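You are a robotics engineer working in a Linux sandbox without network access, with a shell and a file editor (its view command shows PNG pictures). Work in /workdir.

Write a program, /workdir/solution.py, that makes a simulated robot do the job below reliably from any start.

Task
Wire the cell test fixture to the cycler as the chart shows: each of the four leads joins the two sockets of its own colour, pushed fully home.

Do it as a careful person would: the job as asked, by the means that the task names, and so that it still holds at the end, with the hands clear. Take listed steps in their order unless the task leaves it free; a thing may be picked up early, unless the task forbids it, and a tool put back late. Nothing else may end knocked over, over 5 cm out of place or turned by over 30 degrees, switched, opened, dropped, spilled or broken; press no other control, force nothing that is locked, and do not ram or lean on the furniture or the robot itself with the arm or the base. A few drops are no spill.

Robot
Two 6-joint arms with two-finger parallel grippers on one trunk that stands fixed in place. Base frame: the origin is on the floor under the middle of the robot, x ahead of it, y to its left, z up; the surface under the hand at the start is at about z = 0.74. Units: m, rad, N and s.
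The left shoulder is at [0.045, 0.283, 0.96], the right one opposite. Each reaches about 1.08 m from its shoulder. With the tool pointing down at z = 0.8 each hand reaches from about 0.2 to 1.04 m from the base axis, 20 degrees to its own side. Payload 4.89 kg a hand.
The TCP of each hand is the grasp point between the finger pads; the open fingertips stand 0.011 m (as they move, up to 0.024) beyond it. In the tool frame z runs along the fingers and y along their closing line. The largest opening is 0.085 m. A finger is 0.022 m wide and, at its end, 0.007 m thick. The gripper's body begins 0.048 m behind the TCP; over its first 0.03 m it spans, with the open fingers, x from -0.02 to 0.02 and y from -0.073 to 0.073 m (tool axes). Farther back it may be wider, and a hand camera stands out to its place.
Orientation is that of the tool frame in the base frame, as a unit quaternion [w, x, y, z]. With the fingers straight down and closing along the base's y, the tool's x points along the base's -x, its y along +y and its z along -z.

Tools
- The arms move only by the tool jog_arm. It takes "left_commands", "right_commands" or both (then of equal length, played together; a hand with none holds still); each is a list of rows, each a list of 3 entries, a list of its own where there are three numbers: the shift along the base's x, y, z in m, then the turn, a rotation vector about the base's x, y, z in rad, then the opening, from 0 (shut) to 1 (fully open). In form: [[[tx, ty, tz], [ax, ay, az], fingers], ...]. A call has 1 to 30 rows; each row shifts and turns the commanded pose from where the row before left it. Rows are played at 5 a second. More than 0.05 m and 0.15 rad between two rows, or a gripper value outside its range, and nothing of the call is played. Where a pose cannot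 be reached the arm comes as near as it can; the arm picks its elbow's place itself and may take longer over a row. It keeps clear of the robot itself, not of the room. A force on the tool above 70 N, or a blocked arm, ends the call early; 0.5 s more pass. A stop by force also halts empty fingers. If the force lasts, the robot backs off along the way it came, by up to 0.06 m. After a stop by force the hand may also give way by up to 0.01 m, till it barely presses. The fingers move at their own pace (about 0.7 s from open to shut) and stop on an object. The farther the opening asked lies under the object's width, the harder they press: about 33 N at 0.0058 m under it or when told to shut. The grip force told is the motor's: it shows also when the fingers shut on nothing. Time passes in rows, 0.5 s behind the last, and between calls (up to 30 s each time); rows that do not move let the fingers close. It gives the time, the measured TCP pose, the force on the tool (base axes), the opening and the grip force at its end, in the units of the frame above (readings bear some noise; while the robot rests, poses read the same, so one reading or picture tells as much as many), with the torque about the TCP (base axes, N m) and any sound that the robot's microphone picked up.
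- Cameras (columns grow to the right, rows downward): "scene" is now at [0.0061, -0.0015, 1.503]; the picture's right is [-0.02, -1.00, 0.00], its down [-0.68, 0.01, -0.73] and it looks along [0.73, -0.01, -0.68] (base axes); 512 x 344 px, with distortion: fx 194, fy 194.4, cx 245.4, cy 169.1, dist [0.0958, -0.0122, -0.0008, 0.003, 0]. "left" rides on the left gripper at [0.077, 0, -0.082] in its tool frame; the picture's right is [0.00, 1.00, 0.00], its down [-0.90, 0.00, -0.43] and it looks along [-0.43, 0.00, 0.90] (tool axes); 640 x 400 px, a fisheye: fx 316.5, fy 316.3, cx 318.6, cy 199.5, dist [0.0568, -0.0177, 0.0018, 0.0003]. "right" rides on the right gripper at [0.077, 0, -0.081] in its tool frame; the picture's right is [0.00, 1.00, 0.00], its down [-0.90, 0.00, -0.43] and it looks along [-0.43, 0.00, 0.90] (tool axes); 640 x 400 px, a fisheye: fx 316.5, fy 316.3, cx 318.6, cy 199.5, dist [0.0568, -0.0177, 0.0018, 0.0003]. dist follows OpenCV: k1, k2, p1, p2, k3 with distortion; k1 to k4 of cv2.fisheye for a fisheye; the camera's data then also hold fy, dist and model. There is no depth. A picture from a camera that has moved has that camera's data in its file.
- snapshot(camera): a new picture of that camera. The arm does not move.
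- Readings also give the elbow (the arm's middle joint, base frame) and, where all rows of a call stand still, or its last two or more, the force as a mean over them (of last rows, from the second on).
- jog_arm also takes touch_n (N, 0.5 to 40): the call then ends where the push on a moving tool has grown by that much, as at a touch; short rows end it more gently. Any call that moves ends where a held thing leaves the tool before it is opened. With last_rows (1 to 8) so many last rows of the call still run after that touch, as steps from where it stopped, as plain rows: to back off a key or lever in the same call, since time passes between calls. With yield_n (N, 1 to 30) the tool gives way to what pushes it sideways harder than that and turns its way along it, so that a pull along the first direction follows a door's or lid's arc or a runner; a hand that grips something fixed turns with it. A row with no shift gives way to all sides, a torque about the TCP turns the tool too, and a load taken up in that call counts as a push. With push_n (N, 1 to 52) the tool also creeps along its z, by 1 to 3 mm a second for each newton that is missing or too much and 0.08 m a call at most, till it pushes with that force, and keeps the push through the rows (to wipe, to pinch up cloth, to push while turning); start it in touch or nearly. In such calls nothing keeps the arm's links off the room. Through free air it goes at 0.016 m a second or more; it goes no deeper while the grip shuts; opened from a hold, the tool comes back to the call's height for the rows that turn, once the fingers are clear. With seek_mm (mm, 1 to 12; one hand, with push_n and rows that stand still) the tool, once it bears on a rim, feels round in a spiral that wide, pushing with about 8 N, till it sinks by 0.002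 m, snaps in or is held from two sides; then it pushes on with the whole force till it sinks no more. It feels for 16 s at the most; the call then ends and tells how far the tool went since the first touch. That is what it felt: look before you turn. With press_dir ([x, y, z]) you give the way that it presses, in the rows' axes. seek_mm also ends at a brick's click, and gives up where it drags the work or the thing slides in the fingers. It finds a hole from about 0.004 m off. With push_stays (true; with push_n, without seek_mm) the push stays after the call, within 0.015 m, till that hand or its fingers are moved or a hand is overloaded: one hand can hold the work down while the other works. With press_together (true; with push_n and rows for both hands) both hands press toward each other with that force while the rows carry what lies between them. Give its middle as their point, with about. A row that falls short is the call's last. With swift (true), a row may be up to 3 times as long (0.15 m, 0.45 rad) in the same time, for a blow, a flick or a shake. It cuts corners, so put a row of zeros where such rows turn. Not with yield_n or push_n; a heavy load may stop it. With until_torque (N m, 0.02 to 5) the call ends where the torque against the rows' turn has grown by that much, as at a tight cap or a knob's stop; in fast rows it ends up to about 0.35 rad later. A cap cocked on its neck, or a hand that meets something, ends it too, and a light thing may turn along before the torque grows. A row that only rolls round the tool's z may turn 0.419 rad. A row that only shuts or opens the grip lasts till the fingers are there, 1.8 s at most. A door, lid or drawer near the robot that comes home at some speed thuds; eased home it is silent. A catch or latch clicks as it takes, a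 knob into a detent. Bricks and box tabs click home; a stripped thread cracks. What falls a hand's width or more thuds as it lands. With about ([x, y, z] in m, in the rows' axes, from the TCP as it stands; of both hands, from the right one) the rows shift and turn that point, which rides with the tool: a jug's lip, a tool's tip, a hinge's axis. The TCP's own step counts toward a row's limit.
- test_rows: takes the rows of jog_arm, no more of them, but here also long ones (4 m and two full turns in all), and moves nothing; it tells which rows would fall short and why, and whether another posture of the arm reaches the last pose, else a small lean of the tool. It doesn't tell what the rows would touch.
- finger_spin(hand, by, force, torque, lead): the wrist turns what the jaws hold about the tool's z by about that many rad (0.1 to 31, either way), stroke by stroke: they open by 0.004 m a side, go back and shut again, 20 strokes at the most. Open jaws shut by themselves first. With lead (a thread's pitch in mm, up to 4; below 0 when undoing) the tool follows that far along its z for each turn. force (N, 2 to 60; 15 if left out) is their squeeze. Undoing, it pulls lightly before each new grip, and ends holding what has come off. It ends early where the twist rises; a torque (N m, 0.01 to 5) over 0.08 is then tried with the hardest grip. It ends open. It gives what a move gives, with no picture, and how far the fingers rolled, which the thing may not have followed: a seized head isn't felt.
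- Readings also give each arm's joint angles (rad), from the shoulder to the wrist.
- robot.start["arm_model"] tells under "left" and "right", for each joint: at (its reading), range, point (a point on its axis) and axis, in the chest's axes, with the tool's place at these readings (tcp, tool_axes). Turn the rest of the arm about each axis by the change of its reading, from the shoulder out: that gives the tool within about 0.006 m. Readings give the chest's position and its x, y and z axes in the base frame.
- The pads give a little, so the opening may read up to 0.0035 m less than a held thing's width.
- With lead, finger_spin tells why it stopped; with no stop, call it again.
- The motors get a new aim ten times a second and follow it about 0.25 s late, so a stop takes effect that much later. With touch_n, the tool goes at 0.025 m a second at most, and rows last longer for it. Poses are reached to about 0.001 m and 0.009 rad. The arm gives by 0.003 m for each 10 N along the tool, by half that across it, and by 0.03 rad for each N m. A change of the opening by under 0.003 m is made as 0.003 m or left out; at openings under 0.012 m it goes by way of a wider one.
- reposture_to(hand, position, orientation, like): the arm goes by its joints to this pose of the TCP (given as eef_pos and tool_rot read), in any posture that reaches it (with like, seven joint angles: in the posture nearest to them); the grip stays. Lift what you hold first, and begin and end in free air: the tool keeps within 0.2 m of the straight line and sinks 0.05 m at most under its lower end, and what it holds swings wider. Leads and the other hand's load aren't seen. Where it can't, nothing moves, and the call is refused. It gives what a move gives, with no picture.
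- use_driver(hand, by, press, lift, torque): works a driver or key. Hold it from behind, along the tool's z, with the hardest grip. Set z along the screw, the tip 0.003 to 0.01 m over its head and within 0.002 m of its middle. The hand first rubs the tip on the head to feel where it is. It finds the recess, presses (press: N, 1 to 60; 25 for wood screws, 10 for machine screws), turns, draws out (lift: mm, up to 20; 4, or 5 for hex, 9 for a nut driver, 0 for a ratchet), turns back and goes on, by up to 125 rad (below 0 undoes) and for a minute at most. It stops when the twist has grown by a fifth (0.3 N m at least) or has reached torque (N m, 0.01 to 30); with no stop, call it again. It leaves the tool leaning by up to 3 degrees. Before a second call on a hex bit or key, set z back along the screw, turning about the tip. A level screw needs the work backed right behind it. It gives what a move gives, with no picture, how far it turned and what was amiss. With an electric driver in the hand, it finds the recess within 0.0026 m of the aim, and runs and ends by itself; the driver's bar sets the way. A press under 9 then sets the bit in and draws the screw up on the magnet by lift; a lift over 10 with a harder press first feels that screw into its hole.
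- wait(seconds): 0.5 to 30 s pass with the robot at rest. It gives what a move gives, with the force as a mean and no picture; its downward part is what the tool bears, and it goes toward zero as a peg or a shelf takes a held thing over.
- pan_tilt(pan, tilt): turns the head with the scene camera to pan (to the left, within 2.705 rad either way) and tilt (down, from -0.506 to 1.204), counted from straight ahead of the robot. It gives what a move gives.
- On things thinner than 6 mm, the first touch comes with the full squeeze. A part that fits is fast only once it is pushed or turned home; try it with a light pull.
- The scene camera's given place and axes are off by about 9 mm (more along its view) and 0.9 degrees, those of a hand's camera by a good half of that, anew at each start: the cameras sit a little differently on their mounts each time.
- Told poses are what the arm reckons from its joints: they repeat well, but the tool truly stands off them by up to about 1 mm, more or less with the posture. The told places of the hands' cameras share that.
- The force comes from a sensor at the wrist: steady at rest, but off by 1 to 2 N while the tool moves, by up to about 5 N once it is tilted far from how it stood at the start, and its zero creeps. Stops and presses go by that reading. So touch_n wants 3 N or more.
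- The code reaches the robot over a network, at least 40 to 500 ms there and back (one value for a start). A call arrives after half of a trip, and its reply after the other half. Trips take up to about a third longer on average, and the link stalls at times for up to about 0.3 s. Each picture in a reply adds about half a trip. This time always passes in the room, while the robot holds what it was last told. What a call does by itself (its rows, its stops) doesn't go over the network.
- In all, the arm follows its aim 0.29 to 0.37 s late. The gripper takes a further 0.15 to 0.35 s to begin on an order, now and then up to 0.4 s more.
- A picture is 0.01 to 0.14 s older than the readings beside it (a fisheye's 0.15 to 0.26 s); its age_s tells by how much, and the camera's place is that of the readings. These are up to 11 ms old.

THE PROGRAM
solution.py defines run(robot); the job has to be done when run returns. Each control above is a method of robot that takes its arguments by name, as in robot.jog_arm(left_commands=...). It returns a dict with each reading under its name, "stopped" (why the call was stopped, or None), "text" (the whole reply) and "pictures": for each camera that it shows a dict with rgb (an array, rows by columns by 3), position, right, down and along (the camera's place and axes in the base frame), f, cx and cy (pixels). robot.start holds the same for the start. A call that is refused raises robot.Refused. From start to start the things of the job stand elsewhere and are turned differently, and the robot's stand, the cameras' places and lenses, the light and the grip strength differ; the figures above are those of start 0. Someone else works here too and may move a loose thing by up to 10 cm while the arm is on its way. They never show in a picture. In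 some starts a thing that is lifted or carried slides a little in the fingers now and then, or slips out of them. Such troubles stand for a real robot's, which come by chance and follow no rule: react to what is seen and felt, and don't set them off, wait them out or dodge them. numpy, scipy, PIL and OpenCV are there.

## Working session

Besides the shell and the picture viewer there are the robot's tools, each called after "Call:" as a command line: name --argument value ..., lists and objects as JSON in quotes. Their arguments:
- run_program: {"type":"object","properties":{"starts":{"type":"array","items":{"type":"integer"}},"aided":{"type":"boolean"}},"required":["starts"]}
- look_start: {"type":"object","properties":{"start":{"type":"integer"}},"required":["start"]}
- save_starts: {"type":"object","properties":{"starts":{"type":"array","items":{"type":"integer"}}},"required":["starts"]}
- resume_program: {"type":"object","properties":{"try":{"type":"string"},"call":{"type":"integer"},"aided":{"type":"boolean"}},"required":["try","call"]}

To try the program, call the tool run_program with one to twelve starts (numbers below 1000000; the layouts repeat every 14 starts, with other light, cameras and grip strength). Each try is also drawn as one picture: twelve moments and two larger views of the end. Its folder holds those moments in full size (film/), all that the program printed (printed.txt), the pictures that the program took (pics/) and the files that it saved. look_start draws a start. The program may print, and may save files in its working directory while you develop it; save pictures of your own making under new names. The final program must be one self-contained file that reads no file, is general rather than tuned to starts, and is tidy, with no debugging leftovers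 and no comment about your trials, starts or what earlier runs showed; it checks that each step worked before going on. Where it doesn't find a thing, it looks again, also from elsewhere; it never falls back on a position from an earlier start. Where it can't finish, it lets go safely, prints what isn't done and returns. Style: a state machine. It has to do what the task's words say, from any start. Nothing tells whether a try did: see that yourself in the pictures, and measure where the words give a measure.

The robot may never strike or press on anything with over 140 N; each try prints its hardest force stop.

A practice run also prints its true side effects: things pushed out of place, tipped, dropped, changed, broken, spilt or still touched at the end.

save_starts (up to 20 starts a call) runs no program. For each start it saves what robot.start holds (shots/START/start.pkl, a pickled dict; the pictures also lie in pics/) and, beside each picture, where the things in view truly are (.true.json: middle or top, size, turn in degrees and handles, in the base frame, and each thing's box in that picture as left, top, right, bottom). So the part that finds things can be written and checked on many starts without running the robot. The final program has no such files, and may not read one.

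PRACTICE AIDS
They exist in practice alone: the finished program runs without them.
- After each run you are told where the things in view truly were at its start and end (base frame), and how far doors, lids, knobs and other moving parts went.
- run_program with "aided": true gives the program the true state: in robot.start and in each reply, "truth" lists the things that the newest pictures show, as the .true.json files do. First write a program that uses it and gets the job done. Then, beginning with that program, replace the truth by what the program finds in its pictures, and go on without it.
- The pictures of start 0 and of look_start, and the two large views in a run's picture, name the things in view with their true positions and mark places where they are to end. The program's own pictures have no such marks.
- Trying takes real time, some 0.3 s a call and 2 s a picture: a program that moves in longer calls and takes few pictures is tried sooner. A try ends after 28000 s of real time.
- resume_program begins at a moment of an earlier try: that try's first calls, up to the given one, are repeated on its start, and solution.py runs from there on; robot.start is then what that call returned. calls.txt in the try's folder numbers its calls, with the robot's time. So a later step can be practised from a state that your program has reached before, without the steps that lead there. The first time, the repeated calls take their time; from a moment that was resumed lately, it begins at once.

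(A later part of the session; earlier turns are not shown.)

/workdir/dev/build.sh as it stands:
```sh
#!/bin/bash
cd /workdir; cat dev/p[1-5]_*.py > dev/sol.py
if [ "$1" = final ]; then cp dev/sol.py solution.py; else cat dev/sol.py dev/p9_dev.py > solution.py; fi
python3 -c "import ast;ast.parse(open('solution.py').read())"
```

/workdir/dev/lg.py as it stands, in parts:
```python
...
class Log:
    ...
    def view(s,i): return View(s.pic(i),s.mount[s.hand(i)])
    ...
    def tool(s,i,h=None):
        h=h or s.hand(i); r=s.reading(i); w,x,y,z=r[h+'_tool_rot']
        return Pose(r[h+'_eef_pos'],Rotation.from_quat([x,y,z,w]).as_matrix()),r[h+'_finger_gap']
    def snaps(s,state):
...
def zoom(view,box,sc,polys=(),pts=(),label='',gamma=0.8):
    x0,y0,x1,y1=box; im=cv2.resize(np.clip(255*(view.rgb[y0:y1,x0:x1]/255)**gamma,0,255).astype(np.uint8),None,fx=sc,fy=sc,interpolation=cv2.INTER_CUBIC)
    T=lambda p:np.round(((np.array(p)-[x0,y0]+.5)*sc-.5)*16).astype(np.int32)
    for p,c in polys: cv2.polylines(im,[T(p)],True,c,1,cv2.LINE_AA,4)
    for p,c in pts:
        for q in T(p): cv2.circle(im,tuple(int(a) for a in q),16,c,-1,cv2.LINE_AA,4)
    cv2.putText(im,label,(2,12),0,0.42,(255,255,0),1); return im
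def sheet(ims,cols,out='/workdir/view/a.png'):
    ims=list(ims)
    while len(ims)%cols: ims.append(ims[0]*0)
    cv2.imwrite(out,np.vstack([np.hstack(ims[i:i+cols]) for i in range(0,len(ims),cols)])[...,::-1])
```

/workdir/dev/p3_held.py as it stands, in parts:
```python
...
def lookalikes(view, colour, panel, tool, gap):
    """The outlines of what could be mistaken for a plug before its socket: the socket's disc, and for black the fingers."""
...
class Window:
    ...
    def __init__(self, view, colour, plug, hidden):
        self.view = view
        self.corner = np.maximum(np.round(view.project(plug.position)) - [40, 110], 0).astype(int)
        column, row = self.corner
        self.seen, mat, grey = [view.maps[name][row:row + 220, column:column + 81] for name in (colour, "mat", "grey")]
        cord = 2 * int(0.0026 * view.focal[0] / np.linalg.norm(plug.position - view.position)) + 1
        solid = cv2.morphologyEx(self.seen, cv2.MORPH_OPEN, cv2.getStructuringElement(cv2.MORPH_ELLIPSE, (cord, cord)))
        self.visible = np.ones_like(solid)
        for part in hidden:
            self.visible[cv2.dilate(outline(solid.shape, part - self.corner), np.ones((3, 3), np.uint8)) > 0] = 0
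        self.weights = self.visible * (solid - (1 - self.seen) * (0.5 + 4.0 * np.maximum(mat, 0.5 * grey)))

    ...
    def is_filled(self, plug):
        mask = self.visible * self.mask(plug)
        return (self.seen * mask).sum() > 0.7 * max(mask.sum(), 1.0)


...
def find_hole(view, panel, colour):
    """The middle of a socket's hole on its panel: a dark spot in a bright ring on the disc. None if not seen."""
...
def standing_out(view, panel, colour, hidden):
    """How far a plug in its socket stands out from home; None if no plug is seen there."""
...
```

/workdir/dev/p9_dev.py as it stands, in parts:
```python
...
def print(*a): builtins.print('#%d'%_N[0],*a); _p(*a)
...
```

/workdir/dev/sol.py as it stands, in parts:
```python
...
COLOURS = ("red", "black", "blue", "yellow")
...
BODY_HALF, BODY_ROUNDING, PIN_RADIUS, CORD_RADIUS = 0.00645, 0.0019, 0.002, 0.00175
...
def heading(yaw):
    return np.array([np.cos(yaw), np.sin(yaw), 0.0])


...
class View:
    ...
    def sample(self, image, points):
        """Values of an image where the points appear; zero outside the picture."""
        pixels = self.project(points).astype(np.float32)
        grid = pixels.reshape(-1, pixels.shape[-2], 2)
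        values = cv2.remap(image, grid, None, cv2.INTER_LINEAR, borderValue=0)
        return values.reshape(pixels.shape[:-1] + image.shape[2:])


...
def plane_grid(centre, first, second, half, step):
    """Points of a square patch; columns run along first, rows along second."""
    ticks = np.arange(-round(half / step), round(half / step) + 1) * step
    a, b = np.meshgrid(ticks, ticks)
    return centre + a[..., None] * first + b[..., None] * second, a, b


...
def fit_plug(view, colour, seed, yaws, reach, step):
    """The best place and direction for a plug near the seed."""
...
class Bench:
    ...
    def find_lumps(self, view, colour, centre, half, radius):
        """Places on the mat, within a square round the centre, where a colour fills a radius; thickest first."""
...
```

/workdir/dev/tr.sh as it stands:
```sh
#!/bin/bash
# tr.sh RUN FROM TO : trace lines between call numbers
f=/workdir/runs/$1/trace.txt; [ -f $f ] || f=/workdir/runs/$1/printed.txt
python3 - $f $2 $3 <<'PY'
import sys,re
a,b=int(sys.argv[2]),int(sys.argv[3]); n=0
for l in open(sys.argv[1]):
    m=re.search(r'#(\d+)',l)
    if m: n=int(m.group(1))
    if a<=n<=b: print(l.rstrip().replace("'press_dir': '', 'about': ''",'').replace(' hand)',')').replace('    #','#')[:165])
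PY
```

View /workdir/view/a.png

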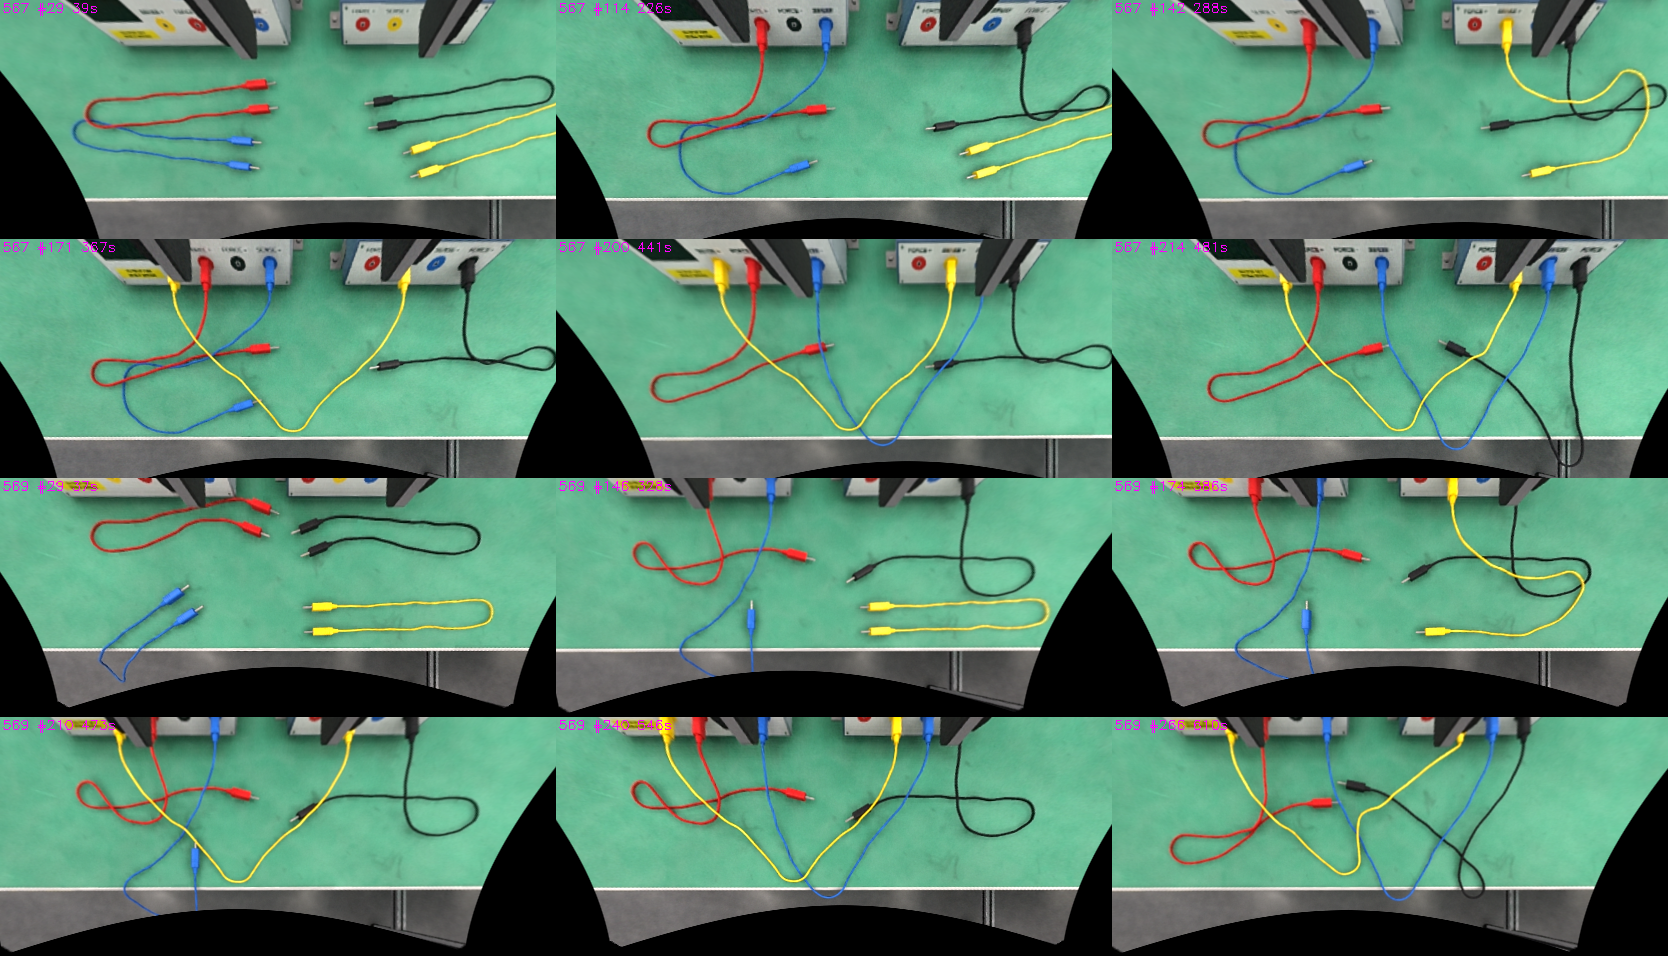

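```bash
cd /workdir && dev/build.sh
```

```text
(no output)
```

Call:
run_program --starts '[583,577,581,560,562,564,565,566,570,571,572]' --aided false

```text
start 583: the program ran to its end; ended at 657 s after 296 calls; force stops 0; side effects: none; picture: runs/018_start583/film.png
truly, at the start (base frame, m): blue test lead middle [0.61, 0.328, 0.71]; blue banana plug middle [0.684, 0.178, 0.746], turned -147.0 degrees; blue banana plug middle [0.721, 0.203, 0.746], turned -144.0 degrees; red test lead middle [0.85, 0.224, 0.743]; red banana plug middle [0.836, 0.062, 0.746], turned 158.0 degrees; red banana plug middle [0.877, 0.046, 0.746], turned 158.0 degrees; yellow test lead middle [0.684, -0.232, 0.742]; yellow banana plug middle [0.655, -0.055, 0.746], turned 2.0 degrees; yellow banana plug middle [0.699, -0.054, 0.746], turned 2.0 degrees; black test lead middle [0.833, -0.211, 0.743]; black banana plug middle [0.801, -0.048, 0.746], turned 22.0 degrees; black banana plug middle [0.841, -0.031, 0.746], turned 22.0 degrees
truly, at the end (base frame, m): blue test lead middle [0.73, 0.019, 0.756]; blue banana plug middle [0.882, 0.13, 0.786], turned -90.0 degrees; red test lead middle [0.742, 0.105, 0.757]; red banana plug middle [0.882, 0.23, 0.786], turned -90.0 degrees; red banana plug middle [0.882, -0.03, 0.786], turned -90.0 degrees; yellow test lead middle [0.736, 0.099, 0.758]; yellow banana plug middle [0.882, 0.28, 0.786], turned -90.0 degrees; yellow banana plug middle [0.882, -0.08, 0.786], turned -90.0 degrees; black test lead middle [0.759, -0.004, 0.761]; black banana plug middle [0.882, 0.18, 0.786], turned -90.0 degrees
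#296 All four leads are plugged in and pushed home.
{'take': 10, 'relay': 2, 'aim': 8, 'withdraw': 0, 'reseat': 9, 'tug': 0} seeks 0

start 577: the program ran to its end; ended at 807 s after 342 calls; force stops 0; side effects: none; picture: runs/018_start577/film.png
truly, at the start (base frame, m): blue test lead middle [0.602, 0.258, 0.702]; blue banana plug middle [0.675, 0.114, 0.746], turned -146.0 degrees; blue banana plug middle [0.714, 0.139, 0.746], turned -148.0 degrees; red test lead middle [0.677, 0.232, 0.744]; red banana plug middle [0.736, 0.063, 0.746], turned -148.0 degrees; red banana plug middle [0.776, 0.083, 0.746], turned -154.0 degrees; yellow test lead middle [0.699, -0.271, 0.742]; yellow banana plug middle [0.649, -0.098, 0.746], turned 6.0 degrees; yellow banana plug middle [0.693, -0.095, 0.746], turned 7.0 degrees; black test lead middle [0.682, -0.286, 0.744]; black banana plug middle [0.752, -0.123, 0.747], turned -31.0 degrees; black banana plug middle [0.792, -0.146, 0.746], turned -25.0 degrees
truly, at the end (base frame, m): blue test lead middle [0.759, 0.005, 0.759]; blue banana plug middle [0.882, 0.13, 0.786], turned -90.0 degrees; red test lead middle [0.721, 0.098, 0.755]; red banana plug middle [0.882, -0.03, 0.786], turned -90.0 degrees; red banana plug middle [0.882, 0.23, 0.786], turned -90.0 degrees; yellow test lead middle [0.737, 0.096, 0.758]; yellow banana plug middle [0.882, 0.28, 0.786], turned -90.0 degrees; black test lead middle [0.736, 0.0, 0.76]; black banana plug middle [0.882, 0.18, 0.786], turned -90.0 degrees
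#176 blue plug: the carry ended early
#190 black plug: the fingers met something above the bench
#201 red plug: it does not lie free, so it is drawn out by its cord
#287 black plug: the fingers met something above the bench
#290 black plug: it does not lie free, so it is drawn out by its cord
#342 All four leads are plugged in and pushed home.
{'take': 12, 'relay': 1, 'aim': 8, 'withdraw': 0, 'reseat': 8, 'tug': 2} seeks 0

start 581: the program ran to its end; ended at 755 s after 304 calls; force stops 0; side effects: none; picture: runs/018_start581/film.png
truly, at the start (base frame, m): blue test lead middle [0.675, 0.255, 0.742]; blue banana plug middle [0.631, 0.081, 0.746], turned 172.0 degrees; blue banana plug middle [0.675, 0.077, 0.746], turned 175.0 degrees; red test lead middle [0.737, 0.225, 0.743]; red banana plug middle [0.732, 0.047, 0.746], turned -175.0 degrees; red banana plug middle [0.776, 0.05, 0.746], turned -175.0 degrees; yellow test lead middle [0.693, -0.407, 0.742]; yellow banana plug middle [0.618, -0.245, 0.746], turned 17.0 degrees; yellow banana plug middle [0.66, -0.232, 0.746], turned 17.0 degrees; black test lead middle [0.751, -0.343, 0.743]; black banana plug middle [0.702, -0.172, 0.746], turned 9.0 degrees; black banana plug middle [0.745, -0.165, 0.746], turned 9.0 degrees
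truly, at the end (base frame, m): blue test lead middle [0.672, -0.101, 0.754]; blue banana plug middle [0.832, 0.03, 0.786], turned -90.0 degrees; red test lead middle [0.67, 0.004, 0.757]; red banana plug middle [0.832, -0.13, 0.786], turned -90.0 degrees; red banana plug middle [0.832, 0.13, 0.786], turned -90.0 degrees; yellow test lead middle [0.688, -0.009, 0.757]; yellow banana plug middle [0.832, 0.18, 0.786], turned -90.0 degrees; black test lead middle [0.686, -0.101, 0.76]; black banana plug middle [0.832, 0.08, 0.786], turned -90.0 degrees; black banana plug middle [0.832, -0.28, 0.786], turned -90.0 degrees
#204 black plug: it is not where it was seen
#209 black plug: it is not where it was seen
#241 black plug: it does not lie free, so it is drawn out by its cord
#304 All four leads are plugged in and pushed home.
{'take': 9, 'relay': 1, 'aim': 8, 'withdraw': 0, 'reseat': 9, 'tug': 1} seeks 0

start 560: the program ran to its end; ended at 662 s after 323 calls; force stops 0; side effects: none; picture: runs/018_start560/film.png
truly, at the start (base frame, m): blue test lead middle [0.63, 0.27, 0.742]; blue banana plug middle [0.605, 0.093, 0.746], turned 179.0 degrees; blue banana plug middle [0.649, 0.093, 0.746], turned 179.0 degrees; red test lead middle [0.769, 0.241, 0.743]; red banana plug middle [0.695, 0.091, 0.746], turned 143.0 degrees; red banana plug middle [0.73, 0.065, 0.746], turned 143.0 degrees; yellow test lead middle [0.676, -0.219, 0.742]; yellow banana plug middle [0.622, -0.047, 0.746], turned 10.0 degrees; yellow banana plug middle [0.666, -0.042, 0.746], turned 9.0 degrees; black test lead middle [0.707, -0.249, 0.745]; black banana plug middle [0.72, -0.069, 0.746], turned -9.0 degrees; black banana plug middle [0.76, -0.082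, 0.746], turned -15.0 degrees
truly, at the end (base frame, m): blue test lead middle [0.672, -0.049, 0.755]; blue banana plug middle [0.832, -0.18, 0.786], turned -90.0 degrees; blue banana plug middle [0.832, 0.08, 0.786], turned -90.0 degrees; red test lead middle [0.671, 0.05, 0.757]; red banana plug middle [0.832, -0.08, 0.786], turned -90.0 degrees; red banana plug middle [0.832, 0.18, 0.786], turned -90.0 degrees; yellow test lead middle [0.691, 0.042, 0.759]; yellow banana plug middle [0.832, 0.23, 0.786], turned -90.0 degrees; yellow banana plug middle [0.832, -0.13, 0.786], turned -90.0 degrees; black test lead middle [0.686, -0.05, 0.761]; black banana plug middle [0.832, 0.13, 0.786], turned -90.0 degrees; black banana plug middle [0.832, -0.23, 0.786], turned -90.0 degrees
#203 black plug: the carry ended early
#217 black plug: the carry ended early
#250 black plug: it does not lie free, so it is drawn out by its cord
#323 All four leads are plugged in and pushed home.
{'take': 10, 'relay': 0, 'aim': 8, 'withdraw': 0, 'reseat': 11, 'tug': 1} seeks 0

start 562: the program ran to its end; ended at 658 s after 273 calls; force stops 0; side effects: none; picture: runs/018_start562/film.png
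truly, at the start (base frame, m): blue test lead middle [0.656, 0.265, 0.742]; blue banana plug middle [0.675, 0.087, 0.746], turned -167.0 degrees; blue banana plug middle [0.718, 0.097, 0.746], turned -167.0 degrees; red test lead middle [0.76, 0.257, 0.743]; red banana plug middle [0.78, 0.079, 0.746], turned -166.0 degrees; red banana plug middle [0.823, 0.09, 0.746], turned -166.0 degrees; yellow test lead middle [0.651, -0.306, 0.742]; yellow banana plug middle [0.667, -0.128, 0.746], turned -12.0 degrees; yellow banana plug middle [0.71, -0.138, 0.746], turned -12.0 degrees; black test lead middle [0.755, -0.312, 0.743]; black banana plug middle [0.759, -0.133, 0.746], turned -8.0 degrees; black banana plug middle [0.802, -0.14, 0.746], turned -8.0 degrees
truly, at the end (base frame, m): blue test lead middle [0.727, 0.02, 0.758]; blue banana plug middle [0.882, -0.13, 0.786], turned -90.0 degrees; blue banana plug middle [0.882, 0.13, 0.786], turned -90.0 degrees; red test lead middle [0.721, 0.107, 0.757]; red banana plug middle [0.882, -0.03, 0.786], turned -90.0 degrees; red banana plug middle [0.882, 0.23, 0.786], turned -90.0 degrees; yellow test lead middle [0.736, 0.088, 0.759]; yellow banana plug middle [0.882, 0.28, 0.786], turned -90.0 degrees; yellow banana plug middle [0.882, -0.08, 0.786], turned -90.0 degrees; black test lead middle [0.736, -0.002, 0.76]; black banana plug middle [0.882, 0.18, 0.786], turned -90.0 degrees; black banana plug middle [0.882, -0.18, 0.786], turned -90.0 degrees
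#273 All four leads are plugged in and pushed home.
{'take': 8, 'relay': 0, 'aim': 8, 'withdraw': 0, 'reseat': 9, 'tug': 0} seeks 0

start 564: the program ran to its end; ended at 708 s after 342 calls; force stops 0; side effects: none; picture: runs/018_start564/film.png
truly, at the start (base frame, m): blue test lead middle [0.7, 0.153, 0.742]; blue banana plug middle [0.626, -0.013, 0.746], turned 163.0 degrees; blue banana plug middle [0.672, -0.018, 0.746], turned 175.0 degrees; red test lead middle [0.762, 0.201, 0.744]; red banana plug middle [0.714, 0.031, 0.746], turned 165.0 degrees; red banana plug middle [0.756, 0.022, 0.746], turned 173.0 degrees; yellow test lead middle [0.61, -0.324, 0.742]; yellow banana plug middle [0.604, -0.145, 0.746], turned -5.0 degrees; yellow banana plug middle [0.648, -0.149, 0.746], turned -5.0 degrees; black test lead middle [0.801, -0.413, 0.743]; black banana plug middle [0.763, -0.256, 0.746], turned 31.0 degrees; black banana plug middle [0.801, -0.234, 0.746], turned 31.0 degrees
truly, at the end (base frame, m): blue test lead middle [0.678, -0.086, 0.756]; blue banana plug middle [0.832, 0.03, 0.786], turned -90.0 degrees; red test lead middle [0.671, 0.005, 0.756]; red banana plug middle [0.832, -0.13, 0.786], turned -90.0 degrees; red banana plug middle [0.832, 0.13, 0.786], turned -90.0 degrees; yellow test lead middle [0.687, -0.013, 0.758]; yellow banana plug middle [0.832, 0.18, 0.786], turned -90.0 degrees; yellow banana plug middle [0.832, -0.18, 0.786], turned -90.0 degrees; black test lead middle [0.712, -0.105, 0.763]; black banana plug middle [0.832, 0.08, 0.786], turned -90.0 degrees
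#212 black plug: it is not where it was seen
#245 black plug: it is not where it was seen
#248 black plug: it does not lie free, so it is drawn out by its cord
#342 All four leads are plugged in and pushed home.
{'take': 10, 'relay': 2, 'aim': 8, 'withdraw': 0, 'reseat': 12, 'tug': 1} seeks 3

start 565: the program ran to its end; ended at 616 s after 277 calls; force stops 0; side effects: none; picture: runs/018_start565/film.png
truly, at the start (base frame, m): blue test lead middle [0.649, 0.204, 0.742]; blue banana plug middle [0.651, 0.026, 0.746], turned -172.0 degrees; blue banana plug middle [0.695, 0.032, 0.746], turned -172.0 degrees; red test lead middle [0.794, 0.173, 0.743]; red banana plug middle [0.808, -0.005, 0.746], turned -168.0 degrees; red banana plug middle [0.851, 0.004, 0.746], turned -168.0 degrees; yellow test lead middle [0.695, -0.262, 0.742]; yellow banana plug middle [0.667, -0.084, 0.746], turned -1.0 degrees; yellow banana plug middle [0.711, -0.086, 0.746], turned -3.0 degrees; black test lead middle [0.699, -0.264, 0.744]; black banana plug middle [0.768, -0.098, 0.746], turned -26.0 degrees; black banana plug middle [0.802, -0.122, 0.746], turned -23.0 degrees
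truly, at the end (base frame, m): blue test lead middle [0.731, -0.071, 0.76]; blue banana plug middle [0.882, -0.23, 0.786], turned -90.0 degrees; blue banana plug middle [0.882, 0.03, 0.786], turned -90.0 degrees; red test lead middle [0.736, 0.004, 0.758]; red banana plug middle [0.882, 0.13, 0.786], turned -90.0 degrees; red banana plug middle [0.882, -0.13, 0.786], turned -90.0 degrees; yellow test lead middle [0.741, -0.021, 0.759]; yellow banana plug middle [0.882, 0.18, 0.786], turned -90.0 degrees; yellow banana plug middle [0.882, -0.18, 0.786], turned -90.0 degrees; black test lead middle [0.736, -0.099, 0.759]; black banana plug middle [0.882, 0.08, 0.786], turned -90.0 degrees; black banana plug middle [0.882, -0.28, 0.786], turned -90.0 degrees
#277 All four leads are plugged in and pushed home.
{'take': 9, 'relay': 1, 'aim': 8, 'withdraw': 0, 'reseat': 8, 'tug': 0} seeks 0

start 566: the program ran to its end; ended at 663 s after 290 calls; force stops 0; side effects: none; picture: runs/018_start566/film.png
truly, at the start (base frame, m): blue test lead middle [0.68, 0.385, 0.742]; blue banana plug middle [0.618, 0.217, 0.746], turned 167.0 degrees; blue banana plug middle [0.661, 0.207, 0.746], turned 167.0 degrees; red test lead middle [0.797, 0.361, 0.743]; red banana plug middle [0.747, 0.19, 0.746], turned 169.0 degrees; red banana plug middle [0.79, 0.182, 0.746], turned 169.0 degrees; yellow test lead middle [0.626, -0.051, 0.742]; yellow banana plug middle [0.669, 0.122, 0.746], turned -21.0 degrees; yellow banana plug middle [0.71, 0.106, 0.746], turned -21.0 degrees; black test lead middle [0.759, -0.19, 0.743]; black banana plug middle [0.697, -0.023, 0.746], turned 13.0 degrees; black banana plug middle [0.74, -0.013, 0.746], turned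 13.0 degrees
truly, at the end (base frame, m): blue test lead middle [0.69, 0.097, 0.755]; blue banana plug middle [0.832, -0.08, 0.786], turned -90.0 degrees; blue banana plug middle [0.832, 0.18, 0.786], turned -90.0 degrees; red test lead middle [0.683, 0.157, 0.758]; red banana plug middle [0.832, 0.28, 0.786], turned -90.0 degrees; red banana plug middle [0.832, 0.02, 0.786], turned -90.0 degrees; yellow test lead middle [0.688, 0.132, 0.758]; yellow banana plug middle [0.832, 0.33, 0.786], turned -90.0 degrees; yellow banana plug middle [0.832, -0.03, 0.786], turned -90.0 degrees; black test lead middle [0.686, 0.05, 0.759]; black banana plug middle [0.832, 0.23, 0.786], turned -90.0 degrees; black banana plug middle [0.832, -0.13, 0.786], turned -90.0 degrees
#290 All four leads are plugged in and pushed home.
{'take': 9, 'relay': 1, 'aim': 8, 'withdraw': 0, 'reseat': 9, 'tug': 0} seeks 1

start 570: the program ran to its end; ended at 565 s after 274 calls; force stops 0; side effects: none; picture: runs/018_start570/film.png
truly, at the start (base frame, m): blue test lead middle [0.584, 0.3, 0.74]; blue banana plug middle [0.615, 0.124, 0.746], turned -163.0 degrees; blue banana plug middle [0.657, 0.137, 0.746], turned -163.0 degrees; red test lead middle [0.712, 0.216, 0.743]; red banana plug middle [0.653, 0.045, 0.746], turned 177.0 degrees; red banana plug middle [0.697, 0.043, 0.746], turned 177.0 degrees; yellow test lead middle [0.583, -0.346, 0.739]; yellow banana plug middle [0.615, -0.17, 0.746], turned -17.0 degrees; yellow banana plug middle [0.657, -0.184, 0.746], turned -17.0 degrees; black test lead middle [0.753, -0.209, 0.743]; black banana plug middle [0.702, -0.047, 0.746], turned 25.0 degrees; black banana plug middle [0.742, -0.028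, 0.746], turned 25.0 degrees
truly, at the end (base frame, m): blue test lead middle [0.684, -0.025, 0.761]; blue banana plug middle [0.832, 0.08, 0.786], turned -90.0 degrees; red test lead middle [0.68, 0.055, 0.757]; red banana plug middle [0.832, -0.08, 0.786], turned -90.0 degrees; red banana plug middle [0.832, 0.18, 0.786], turned -90.0 degrees; yellow test lead middle [0.689, 0.041, 0.759]; yellow banana plug middle [0.832, 0.23, 0.786], turned -90.0 degrees; yellow banana plug middle [0.832, -0.13, 0.786], turned -90.0 degrees; black test lead middle [0.687, -0.046, 0.76]; black banana plug middle [0.832, 0.13, 0.786], turned -90.0 degrees; black banana plug middle [0.832, -0.23, 0.786], turned -90.0 degrees
#274 All four leads are plugged in and pushed home.
{'take': 8, 'relay': 0, 'aim': 8, 'withdraw': 0, 'reseat': 10, 'tug': 0} seeks 0

start 571: the program ran to its end; ended at 611 s after 305 calls; force stops 0; side effects: none; picture: runs/018_start571/film.png
truly, at the start (base frame, m): blue test lead middle [0.726, 0.195, 0.742]; blue banana plug middle [0.678, 0.022, 0.746], turned 172.0 degrees; blue banana plug middle [0.722, 0.017, 0.746], turned 174.0 degrees; red test lead middle [0.763, 0.194, 0.744]; red banana plug middle [0.782, 0.018, 0.746], turned -170.0 degrees; red banana plug middle [0.825, 0.026, 0.746], turned -166.0 degrees; yellow test lead middle [0.684, -0.301, 0.742]; yellow banana plug middle [0.658, -0.124, 0.746], turned 1.0 degrees; yellow banana plug middle [0.702, -0.123, 0.746], turned 1.0 degrees; black test lead middle [0.868, -0.331, 0.743]; black banana plug middle [0.799, -0.167, 0.746], turned 16.0 degrees; black banana plug middle [0.841, -0.155, 0.746], turned 16.0 degrees
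truly, at the end (base frame, m): blue test lead middle [0.727, -0.078, 0.758]; blue banana plug middle [0.882, 0.03, 0.786], turned -90.0 degrees; red test lead middle [0.721, 0.008, 0.756]; red banana plug middle [0.882, -0.13, 0.786], turned -90.0 degrees; red banana plug middle [0.882, 0.13, 0.786], turned -90.0 degrees; yellow test lead middle [0.735, -0.012, 0.759]; yellow banana plug middle [0.882, 0.18, 0.786], turned -90.0 degrees; black test lead middle [0.754, -0.101, 0.763]; black banana plug middle [0.882, -0.28, 0.786], turned -90.0 degrees; black banana plug middle [0.882, 0.08, 0.786], turned -90.0 degrees
#305 All four leads are plugged in and pushed home.
{'take': 9, 'relay': 1, 'aim': 8, 'withdraw': 0, 'reseat': 12, 'tug': 0} seeks 0

start 572: the program ran to its end; ended at 1042 s after 495 calls; force stops 0; side effects: none; picture: runs/018_start572/film.png
truly, at the start (base frame, m): blue test lead middle [0.72, 0.227, 0.742]; blue banana plug middle [0.68, 0.053, 0.746], turned 174.0 degrees; blue banana plug middle [0.723, 0.049, 0.746], turned 174.0 degrees; red test lead middle [0.856, 0.294, 0.743]; red banana plug middle [0.81, 0.135, 0.746], turned 151.0 degrees; red banana plug middle [0.848, 0.113, 0.746], turned 151.0 degrees; yellow test lead middle [0.684, -0.275, 0.742]; yellow banana plug middle [0.682, -0.097, 0.746], turned -5.0 degrees; yellow banana plug middle [0.726, -0.101, 0.746], turned -5.0 degrees; black test lead middle [0.752, -0.363, 0.743]; black banana plug middle [0.693, -0.195, 0.747], turned 11.0 degrees; black banana plug middle [0.739, -0.185, 0.746], turned 11.0 degrees
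truly, at the end (base frame, m): blue test lead middle [0.849, 0.049, 0.783]; blue banana plug middle [0.882, 0.08, 0.786], turned -90.0 degrees; red test lead middle [0.799, 0.058, 0.758]; red banana plug middle [0.882, 0.18, 0.786], turned -89.0 degrees; red banana plug middle [0.882, -0.08, 0.786], turned -90.0 degrees; yellow test lead middle [0.757, 0.06, 0.758]; yellow banana plug middle [0.882, 0.23, 0.786], turned -90.0 degrees; black test lead middle [0.737, -0.052, 0.759]; black banana plug middle [0.882, 0.13, 0.786], turned -90.0 degrees
#276 red plug: it is not in its socket on the left
#287 red plug: it does not lie free, so it is drawn out by its cord
#308 red plug: it does not lie free, so it is drawn out by its cord
#329 red plug: it does not lie free, so it is drawn out by its cord
#350 red plug: it does not lie free, so it is drawn out by its cord
#371 red plug: it does not lie free, so it is drawn out by its cord
#392 red plug: it does not lie free, so it is drawn out by its cord
#410 red plug: it does not lie free, so it is drawn out by its cord
#428 red plug: it does not lie free, so it is drawn out by its cord
#446 red plug: it does not lie free, so it is drawn out by its cord
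#464 red plug: it does not lie free, so it is drawn out by its cord
#495 Not done: red on the left.
{'take': 9, 'relay': 1, 'aim': 9, 'withdraw': 0, 'reseat': 9, 'tug': 10} seeks 1
```

```bash
cd /workdir; dev/tr.sh 018_start572 240 300; cd dev; sed -n 40,60p lg.py; cat t13.py
```

```text
  [choose #240] red right->right at [801.2  18.5] yaw -98 sc 1.09 | along -8 twist 0 tilt 11 lean 0 cost 0.0 clut 0 land 0 retreat 0
  [approach #242] red right->right at [800.7  15. ] yaw -98 sc 1.13 | along -8 twist 0 tilt 11 lean 0 cost 0.0 clut 0 land 0 retreat 0
#244 516s r touch=4 [0.8025, 0.0271, 0.7654] [0.5, 0.5, 0.7] 0.0283 row 9 (right): touch
  [take #246] grip [-7.5  0.  21.8] tilt 11.0 gap 13.1
#247 528s r touch=9 [0.8283, -0.0794, 0.8067] [-0.5, -1.2, -0.3] 0.0131
  [carry #247]
  [aim #248] grip [-7.3 -0.  21.9] tilt 11.2 gap 13.1 hole [0.  0.  0.2]
#249 531s r touch=9 [0.8487, -0.0801, 0.8069] [-0.6, -0.8, -1.0] 0.0131
#250 533s r touch=10 [0.8606, -0.0799, 0.8063] [-4.0, -0.4, -2.8] 0.0127
  [enter #250] depth 6.7
#251 535s r push_=22 [0.8679, -0.0798, 0.806] [-14.0, -1.1, 2.0] [0.02, 0.19, -0.06] tilt 10.9 0.0127
#252 537s r push_=30 [0.873, -0.0796, 0.8065] [-27.5, -5.8, 1.2] [0.07, 0.23, -0.05] tilt 10.4 0.0127
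#253 539s r push_=30 [0.873, -0.0797, 0.8065] [-29.8, -3.9, 1.3] [0.11, 0.29, 0.0] tilt 10.3 0.0127
  [push #255] depth 21.4
  [check #256] red right out -1.3
#257 545s r touch=6 [0.8705, -0.0805, 0.8069] [-0.1, -0.5, -0.4] 0.0279
  [reseat #258]
#259 548s r push_=22 [0.8709, -0.0798, 0.8073] [-19.9, -2.0, 2.0] [0.2, 0.25, -0.04] tilt 10.2 0.0127
#260 550s r push_=30 [0.8711, -0.0797, 0.8073] [-28.8, -2.2, 3.0] [0.12, 0.35, -0.06] tilt 9.8 0.0127
  [push #262] depth 22.2
  [check #263] red right out -1.3
  [choose #263]
  [inspect #264]
  [check #265] black right out -1.4
  [choose #265]
  [inspect #266]
  [check #267] blue right out -1.2
  [choose #267]
  [inspect #268]
  [check #269] yellow right out -0.6
  [choose #269]
  [inspect #271]
  [check #272] blue left out -0.3
  [choose #272]
  [inspect #273]
  [check #274] black left out -0.8
  [choose #274]
  [inspect #275]
red plug: it is not in its socket on the left
  [check #276] red left out nan
  [choose #279]
  [choose #283]
  [choose #287]
red plug: it does not lie free, so it is drawn out by its cord
#293 607s l touch=4 [0.6483, 0.0974, 0.7653] [0.4, -0.2, 2.1] 0.0283 row 9 (left): touch
#296 619s l touch=6 [0.7983, 0.1623, 0.7776] [0.5, -1.0, 1.1] 0.0025
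  [tug #297]
  [choose #300]
    for p,c in polys: cv2.polylines(im,[T(p)],True,c,1,cv2.LINE_AA,4)
    for p,c in pts:
        for q in T(p): cv2.circle(im,tuple(int(a) for a in q),16,c,-1,cv2.LINE_AA,4)
    cv2.putText(im,label,(2,12),0,0.42,(255,255,0),1); return im
def sheet(ims,cols,out='/workdir/view/a.png'):
    ims=list(ims)
    while len(ims)%cols: ims.append(ims[0]*0)
    cv2.imwrite(out,np.vstack([np.hstack(ims[i:i+cols]) for i in range(0,len(ims),cols)])[...,::-1])
from lg import *
import time
L=Log(sys.argv[1])
for i,col,tg,g in L.snaps('choose')[:int(sys.argv[2])]:
    v=L.view(i); b=L.bench; T=[x for x in L.log[i][2].get('truth',[]) if 'plug' in x['name']]
    b.seated={(('left' if x['centre'][1]>np.mean([p.middle[1] for p in b.panels.values()]) else 'right'),x['name'].split()[0]) for x in T if x['centre'][2]>.78}
    mid=np.mean([p.middle for p in b.panels.values()],0); t0=time.time()
    P=[p for c in COLOURS if b.open_sockets(c) for p in b.find_plugs(v,c,mid-[.1,0,0],.48)]; o=[]
    for p in P:
        t=min(T,key=lambda x:np.linalg.norm(p.middle-x['centre'])+(x['name'].split()[0]!=p.colour))
        o.append('%s %.2f d%.0f a%.0f'%(p.colour[:3],p.score,1000*np.linalg.norm((p.middle-t['centre'])[:2]),np.degrees(wrap(p.yaw-np.radians(t['yaw']+90)))))
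    print(i,'loose',sum(x['centre'][2]<.78 for x in T),'found',len(P),' | '.join(o),'%.1fs'%(time.time()-t0))
```

```bash
cd /workdir/dev && cat > t21.py <<'EOF'
"t21.py RUN:idx ... : raw snapshots, cropped"
from lg import *
ims=[]
for a in sys.argv[1:]:
    n,i=a.split(':'); L=Log(n); v=L.view(int(i)); ims.append(zoom(v,(120,60,520,400),1.4,label=a))
sheet(ims,min(3,len(ims)))
EOF
python3 t21.py 018_start572:276 018_start572:274 018_start572:279
```

```text
(no output)
```

View /workdir/view/a.png

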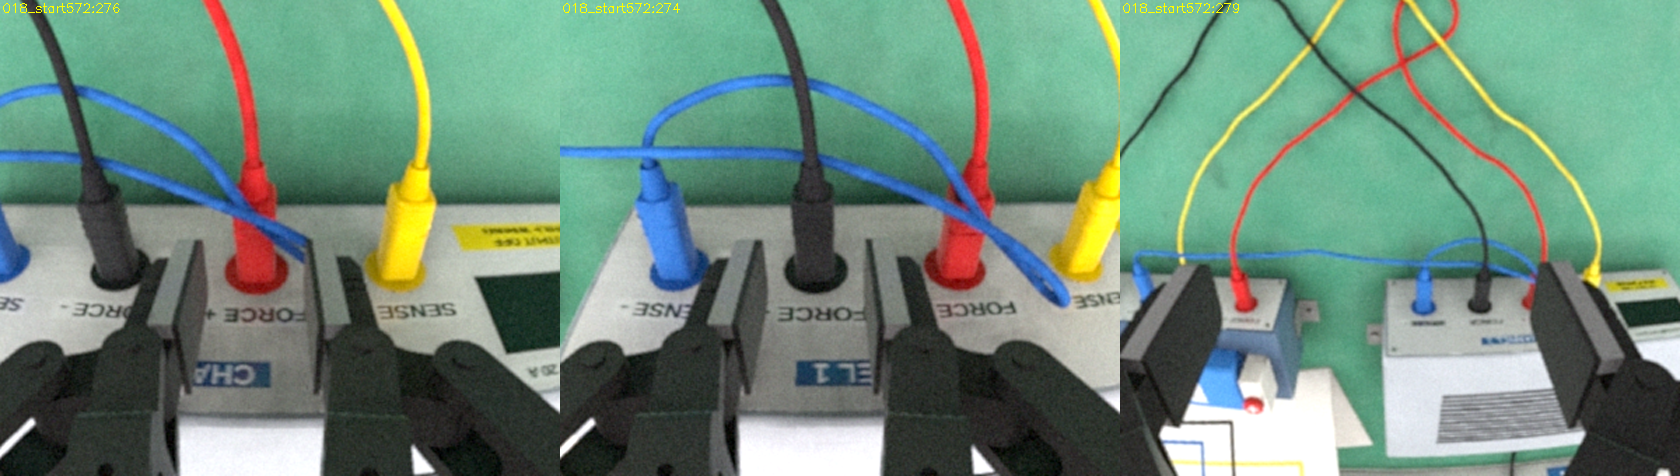

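```bash
cd /workdir && python3 - <<'EOF'
p='dev/p3_held.py'; s=open(p).read()
s=s.replace('''        self.seen, mat, grey = [view.maps[name][row:row + 220, column:column + 81] for name in (colour, "mat", "grey")]
''','''        maps = {name: image[row:row + 220, column:column + 81] for name, image in view.maps.items()}
        self.seen, self.covered = maps[colour], np.max([maps[other] for other in COLOURS if other != colour], axis=0)
''')
s=s.replace("np.maximum(mat, 0.5 * grey)))","np.maximum(maps[\"mat\"], 0.5 * maps[\"grey\"])))")
s=s.replace('''        mask = self.visible * self.mask(plug)
        return (self.seen * mask).sum() > 0.7 * max(mask.sum(), 1.0)
''','''        """Whether the plug's colour fills an outline, as far as no other cord covers it."""
        mask = self.visible * self.mask(plug)
        return (self.seen * mask).sum() > max(0.7 * (mask * (1 - self.covered)).sum(), 0.3 * mask.sum(), 1.0)
''')
open(p,'w').write(s)
EOF
dev/build.sh; cd dev; cat > t22.py <<'EOF'
from lg import *
for a in sys.argv[1:]:
    n,i=a.split(':'); L=Log(n); i=int(i)
    _,col,tg,_=[s for s in L.snaps('check') if s[0]==i][0]; v=L.view(i); tool,gap=L.tool(i); p=L.panels[tg]
    o=standing_out(v,p,col,lookalikes(v,col,p,tool,gap)); print(a,col,tg,o and round(o*1000,1),find_hole(v,p,col))
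EOF
grep -B1 -A1 "not in its socket" ../runs/01[3-7]*/trace.txt | grep check; python3 t22.py 018_start572:276 018_start572:274;  cd ..; dev/tr.sh 018_start581 198 212; dev/tr.sh 018_start564 206 213;  dev/tr.sh 018_start564 240 250
```

```text
../runs/016_start281/trace.txt-  [check #402] black left out nan
018_start572:276 red left -0.8 None
018_start572:274 black left -0.8 None
  [check #198] blue right out -0.6
  [choose #202] black left->left at [ 706.  -156.5] yaw 78 sc 0.95 | along -8 twist 0 tilt 11 lean 0 cost 3.0 clut 1 land 20 retreat 0
black plug: it is not where it was seen
  [approach #204]
  [choose #207] black left->left at [ 705.5 -156.5] yaw 78 sc 0.96 | along -8 twist 0 tilt 11 lean 0 cost 3.0 clut 1 land 30 retreat 0
black plug: it is not where it was seen
  [approach #209]
  [check #206] blue right out -1.5
  [choose #210] black left->left at [ 707.8 -147.8] yaw 103 sc 0.85 | along -8 twist 0 tilt 6 lean 0 cost 3.3 clut 1 land 40 retreat 0
black plug: it is not where it was seen
  [approach #212]
  [choose #243] black left->left at [ 707.8 -147.8] yaw 103 sc 0.80 | along -8 twist 0 tilt 6 lean 0 cost 3.3 clut 1 land -10 retreat 0
black plug: it is not where it was seen
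  [approach #245]
  [choose #248]
black plug: it does not lie free, so it is drawn out by its cord
```

```bash
cd /workdir/dev && python3 t22.py 016_start281:402; python3 t21.py 018_start581:204 018_start564:212 018_start564:245
```

```text
016_start281:402 black left None [0.8 0.2 0.8]
```

View /workdir/view/a.png

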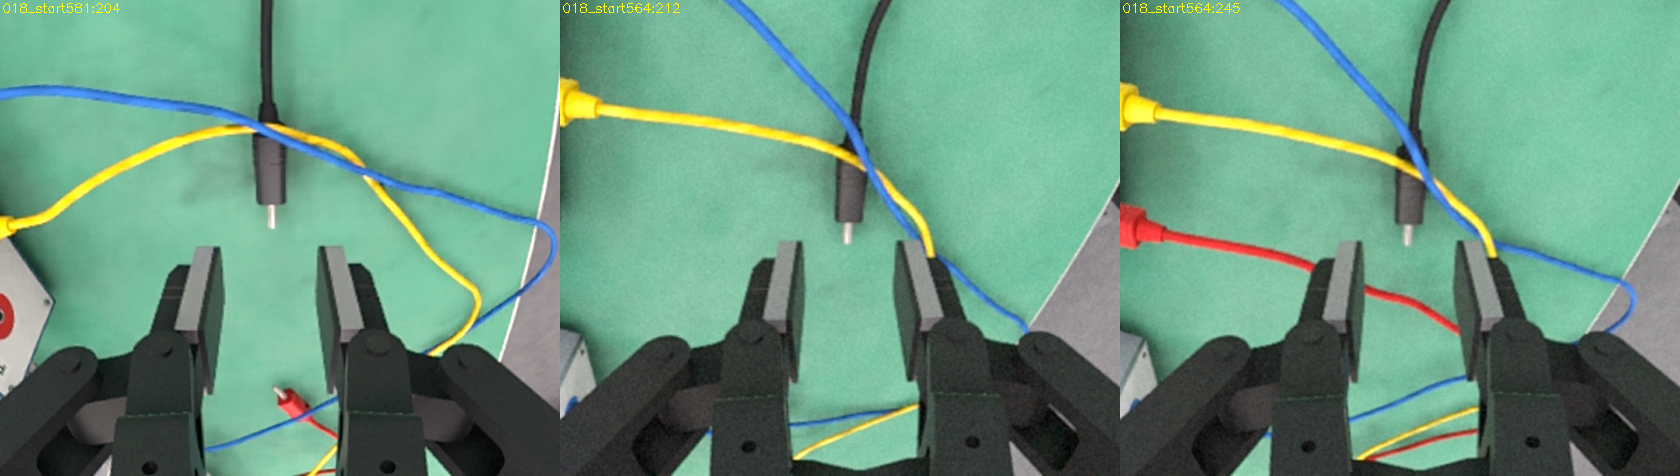

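```bash
cd /workdir/dev && cat > t23.py <<'EOF'
from lg import *
ims=[]
for a,c in (('018_start581:204',(.706,-.1565)),('018_start564:212',(.7078,-.1478)),('018_start564:245',(.7078,-.1478))):
    n,i=a.split(':'); L=Log(n); v=L.view(int(i)); b=L.bench; c=np.r_[c,b.z+BODY_HALF]
    print(a,v.sample(v.rgb,c[None,None]+[[[0,0,0],[0,.004,0],[0,.008,0]]]))
    for l in b.find_lumps(v,'black',c,.07,.0035):
        p=fit_plug(v,'black',l,np.radians(np.arange(0,360,10)),.02,.001); print('  ',l*1000,p.middle*1000,np.degrees(p.yaw),p.score)
    P=plane_grid(c,heading(0),heading(np.pi/2),.05,.0004)[0]
    ims+=[np.clip(v.sample(v.rgb,P),0,255).astype(np.uint8),np.repeat((255*v.sample(v.maps['black'],P)).astype(np.uint8)[...,None],3,2)]
sheet(ims,6)
EOF
python3 t23.py
```

```text
018_start581:204 [[[91.3 85.  85.4]
  [98.  91.7 91.9]
  [97.3 91.5 92. ]]]
   [ 704.  -164.5  746. ] [ 706.  -156.5  746. ] 80.00000000000001 0.8595763444900513
   [752.  -86.5 746. ] [768.  -94.5 746. ] -130.0 0.855096697807312
   [675.  -86.5 746. ] [675.  -75.5 746. ] -69.99999999999991 0.8468624353408813
   [ 766.  -102.5  746. ] [768.  -94.5 746. ] -130.0 0.8654227256774902
   [ 701.  -184.5  746. ] [ 704.  -164.5  746. ] 80.00000000000001 0.6886792182922363
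018_start564:212 [[[83.9 78.6 77.3]
  [81.2 77.7 74.3]
  [86.2 81.9 78.3]]]
   [ 707.8 -150.8  744.9] [ 706.8 -146.8  744.9] 99.99999999999999 0.761290431022644
   [656.8 -77.8 744.9] [662.8 -96.8 744.9] -69.99999999999991 0.8021803498268127
   [738.8 -77.8 744.9] [735.8 -82.8 744.9] -99.99999999999999 0.8279446363449097
   [665.8 -96.8 744.9] [662.8 -95.8 744.9] -69.99999999999991 0.7958507537841797
   [ 653.8 -112.8  744.9] [ 649.8 -103.8  744.9] -49.99999999999994 0.775358259677887
   [718.8 -79.8 744.9] [735.8 -82.8 744.9] -99.99999999999999 0.8022749423980713
018_start564:245 [[[83.3 77.7 75.2]
  [82.5 78.2 76.1]
  [84.  80.1 79.7]]]
   [ 706.8 -147.8  744.9] [ 706.8 -146.8  744.9] 99.99999999999999 0.742777407169342
   [661.8 -88.8 744.9] [663.8 -97.8 744.9] -69.99999999999991 0.8027604818344116
   [738.8 -81.8 744.9] [736.8 -84.8 744.9] -99.99999999999999 0.8113909363746643
   [ 653.8 -113.8  744.9] [ 649.8 -103.8  744.9] -49.99999999999994 0.7766640782356262
   [720.8 -90.8 744.9] [735.8 -84.8 744.9] -99.99999999999999 0.7787001132965088
```

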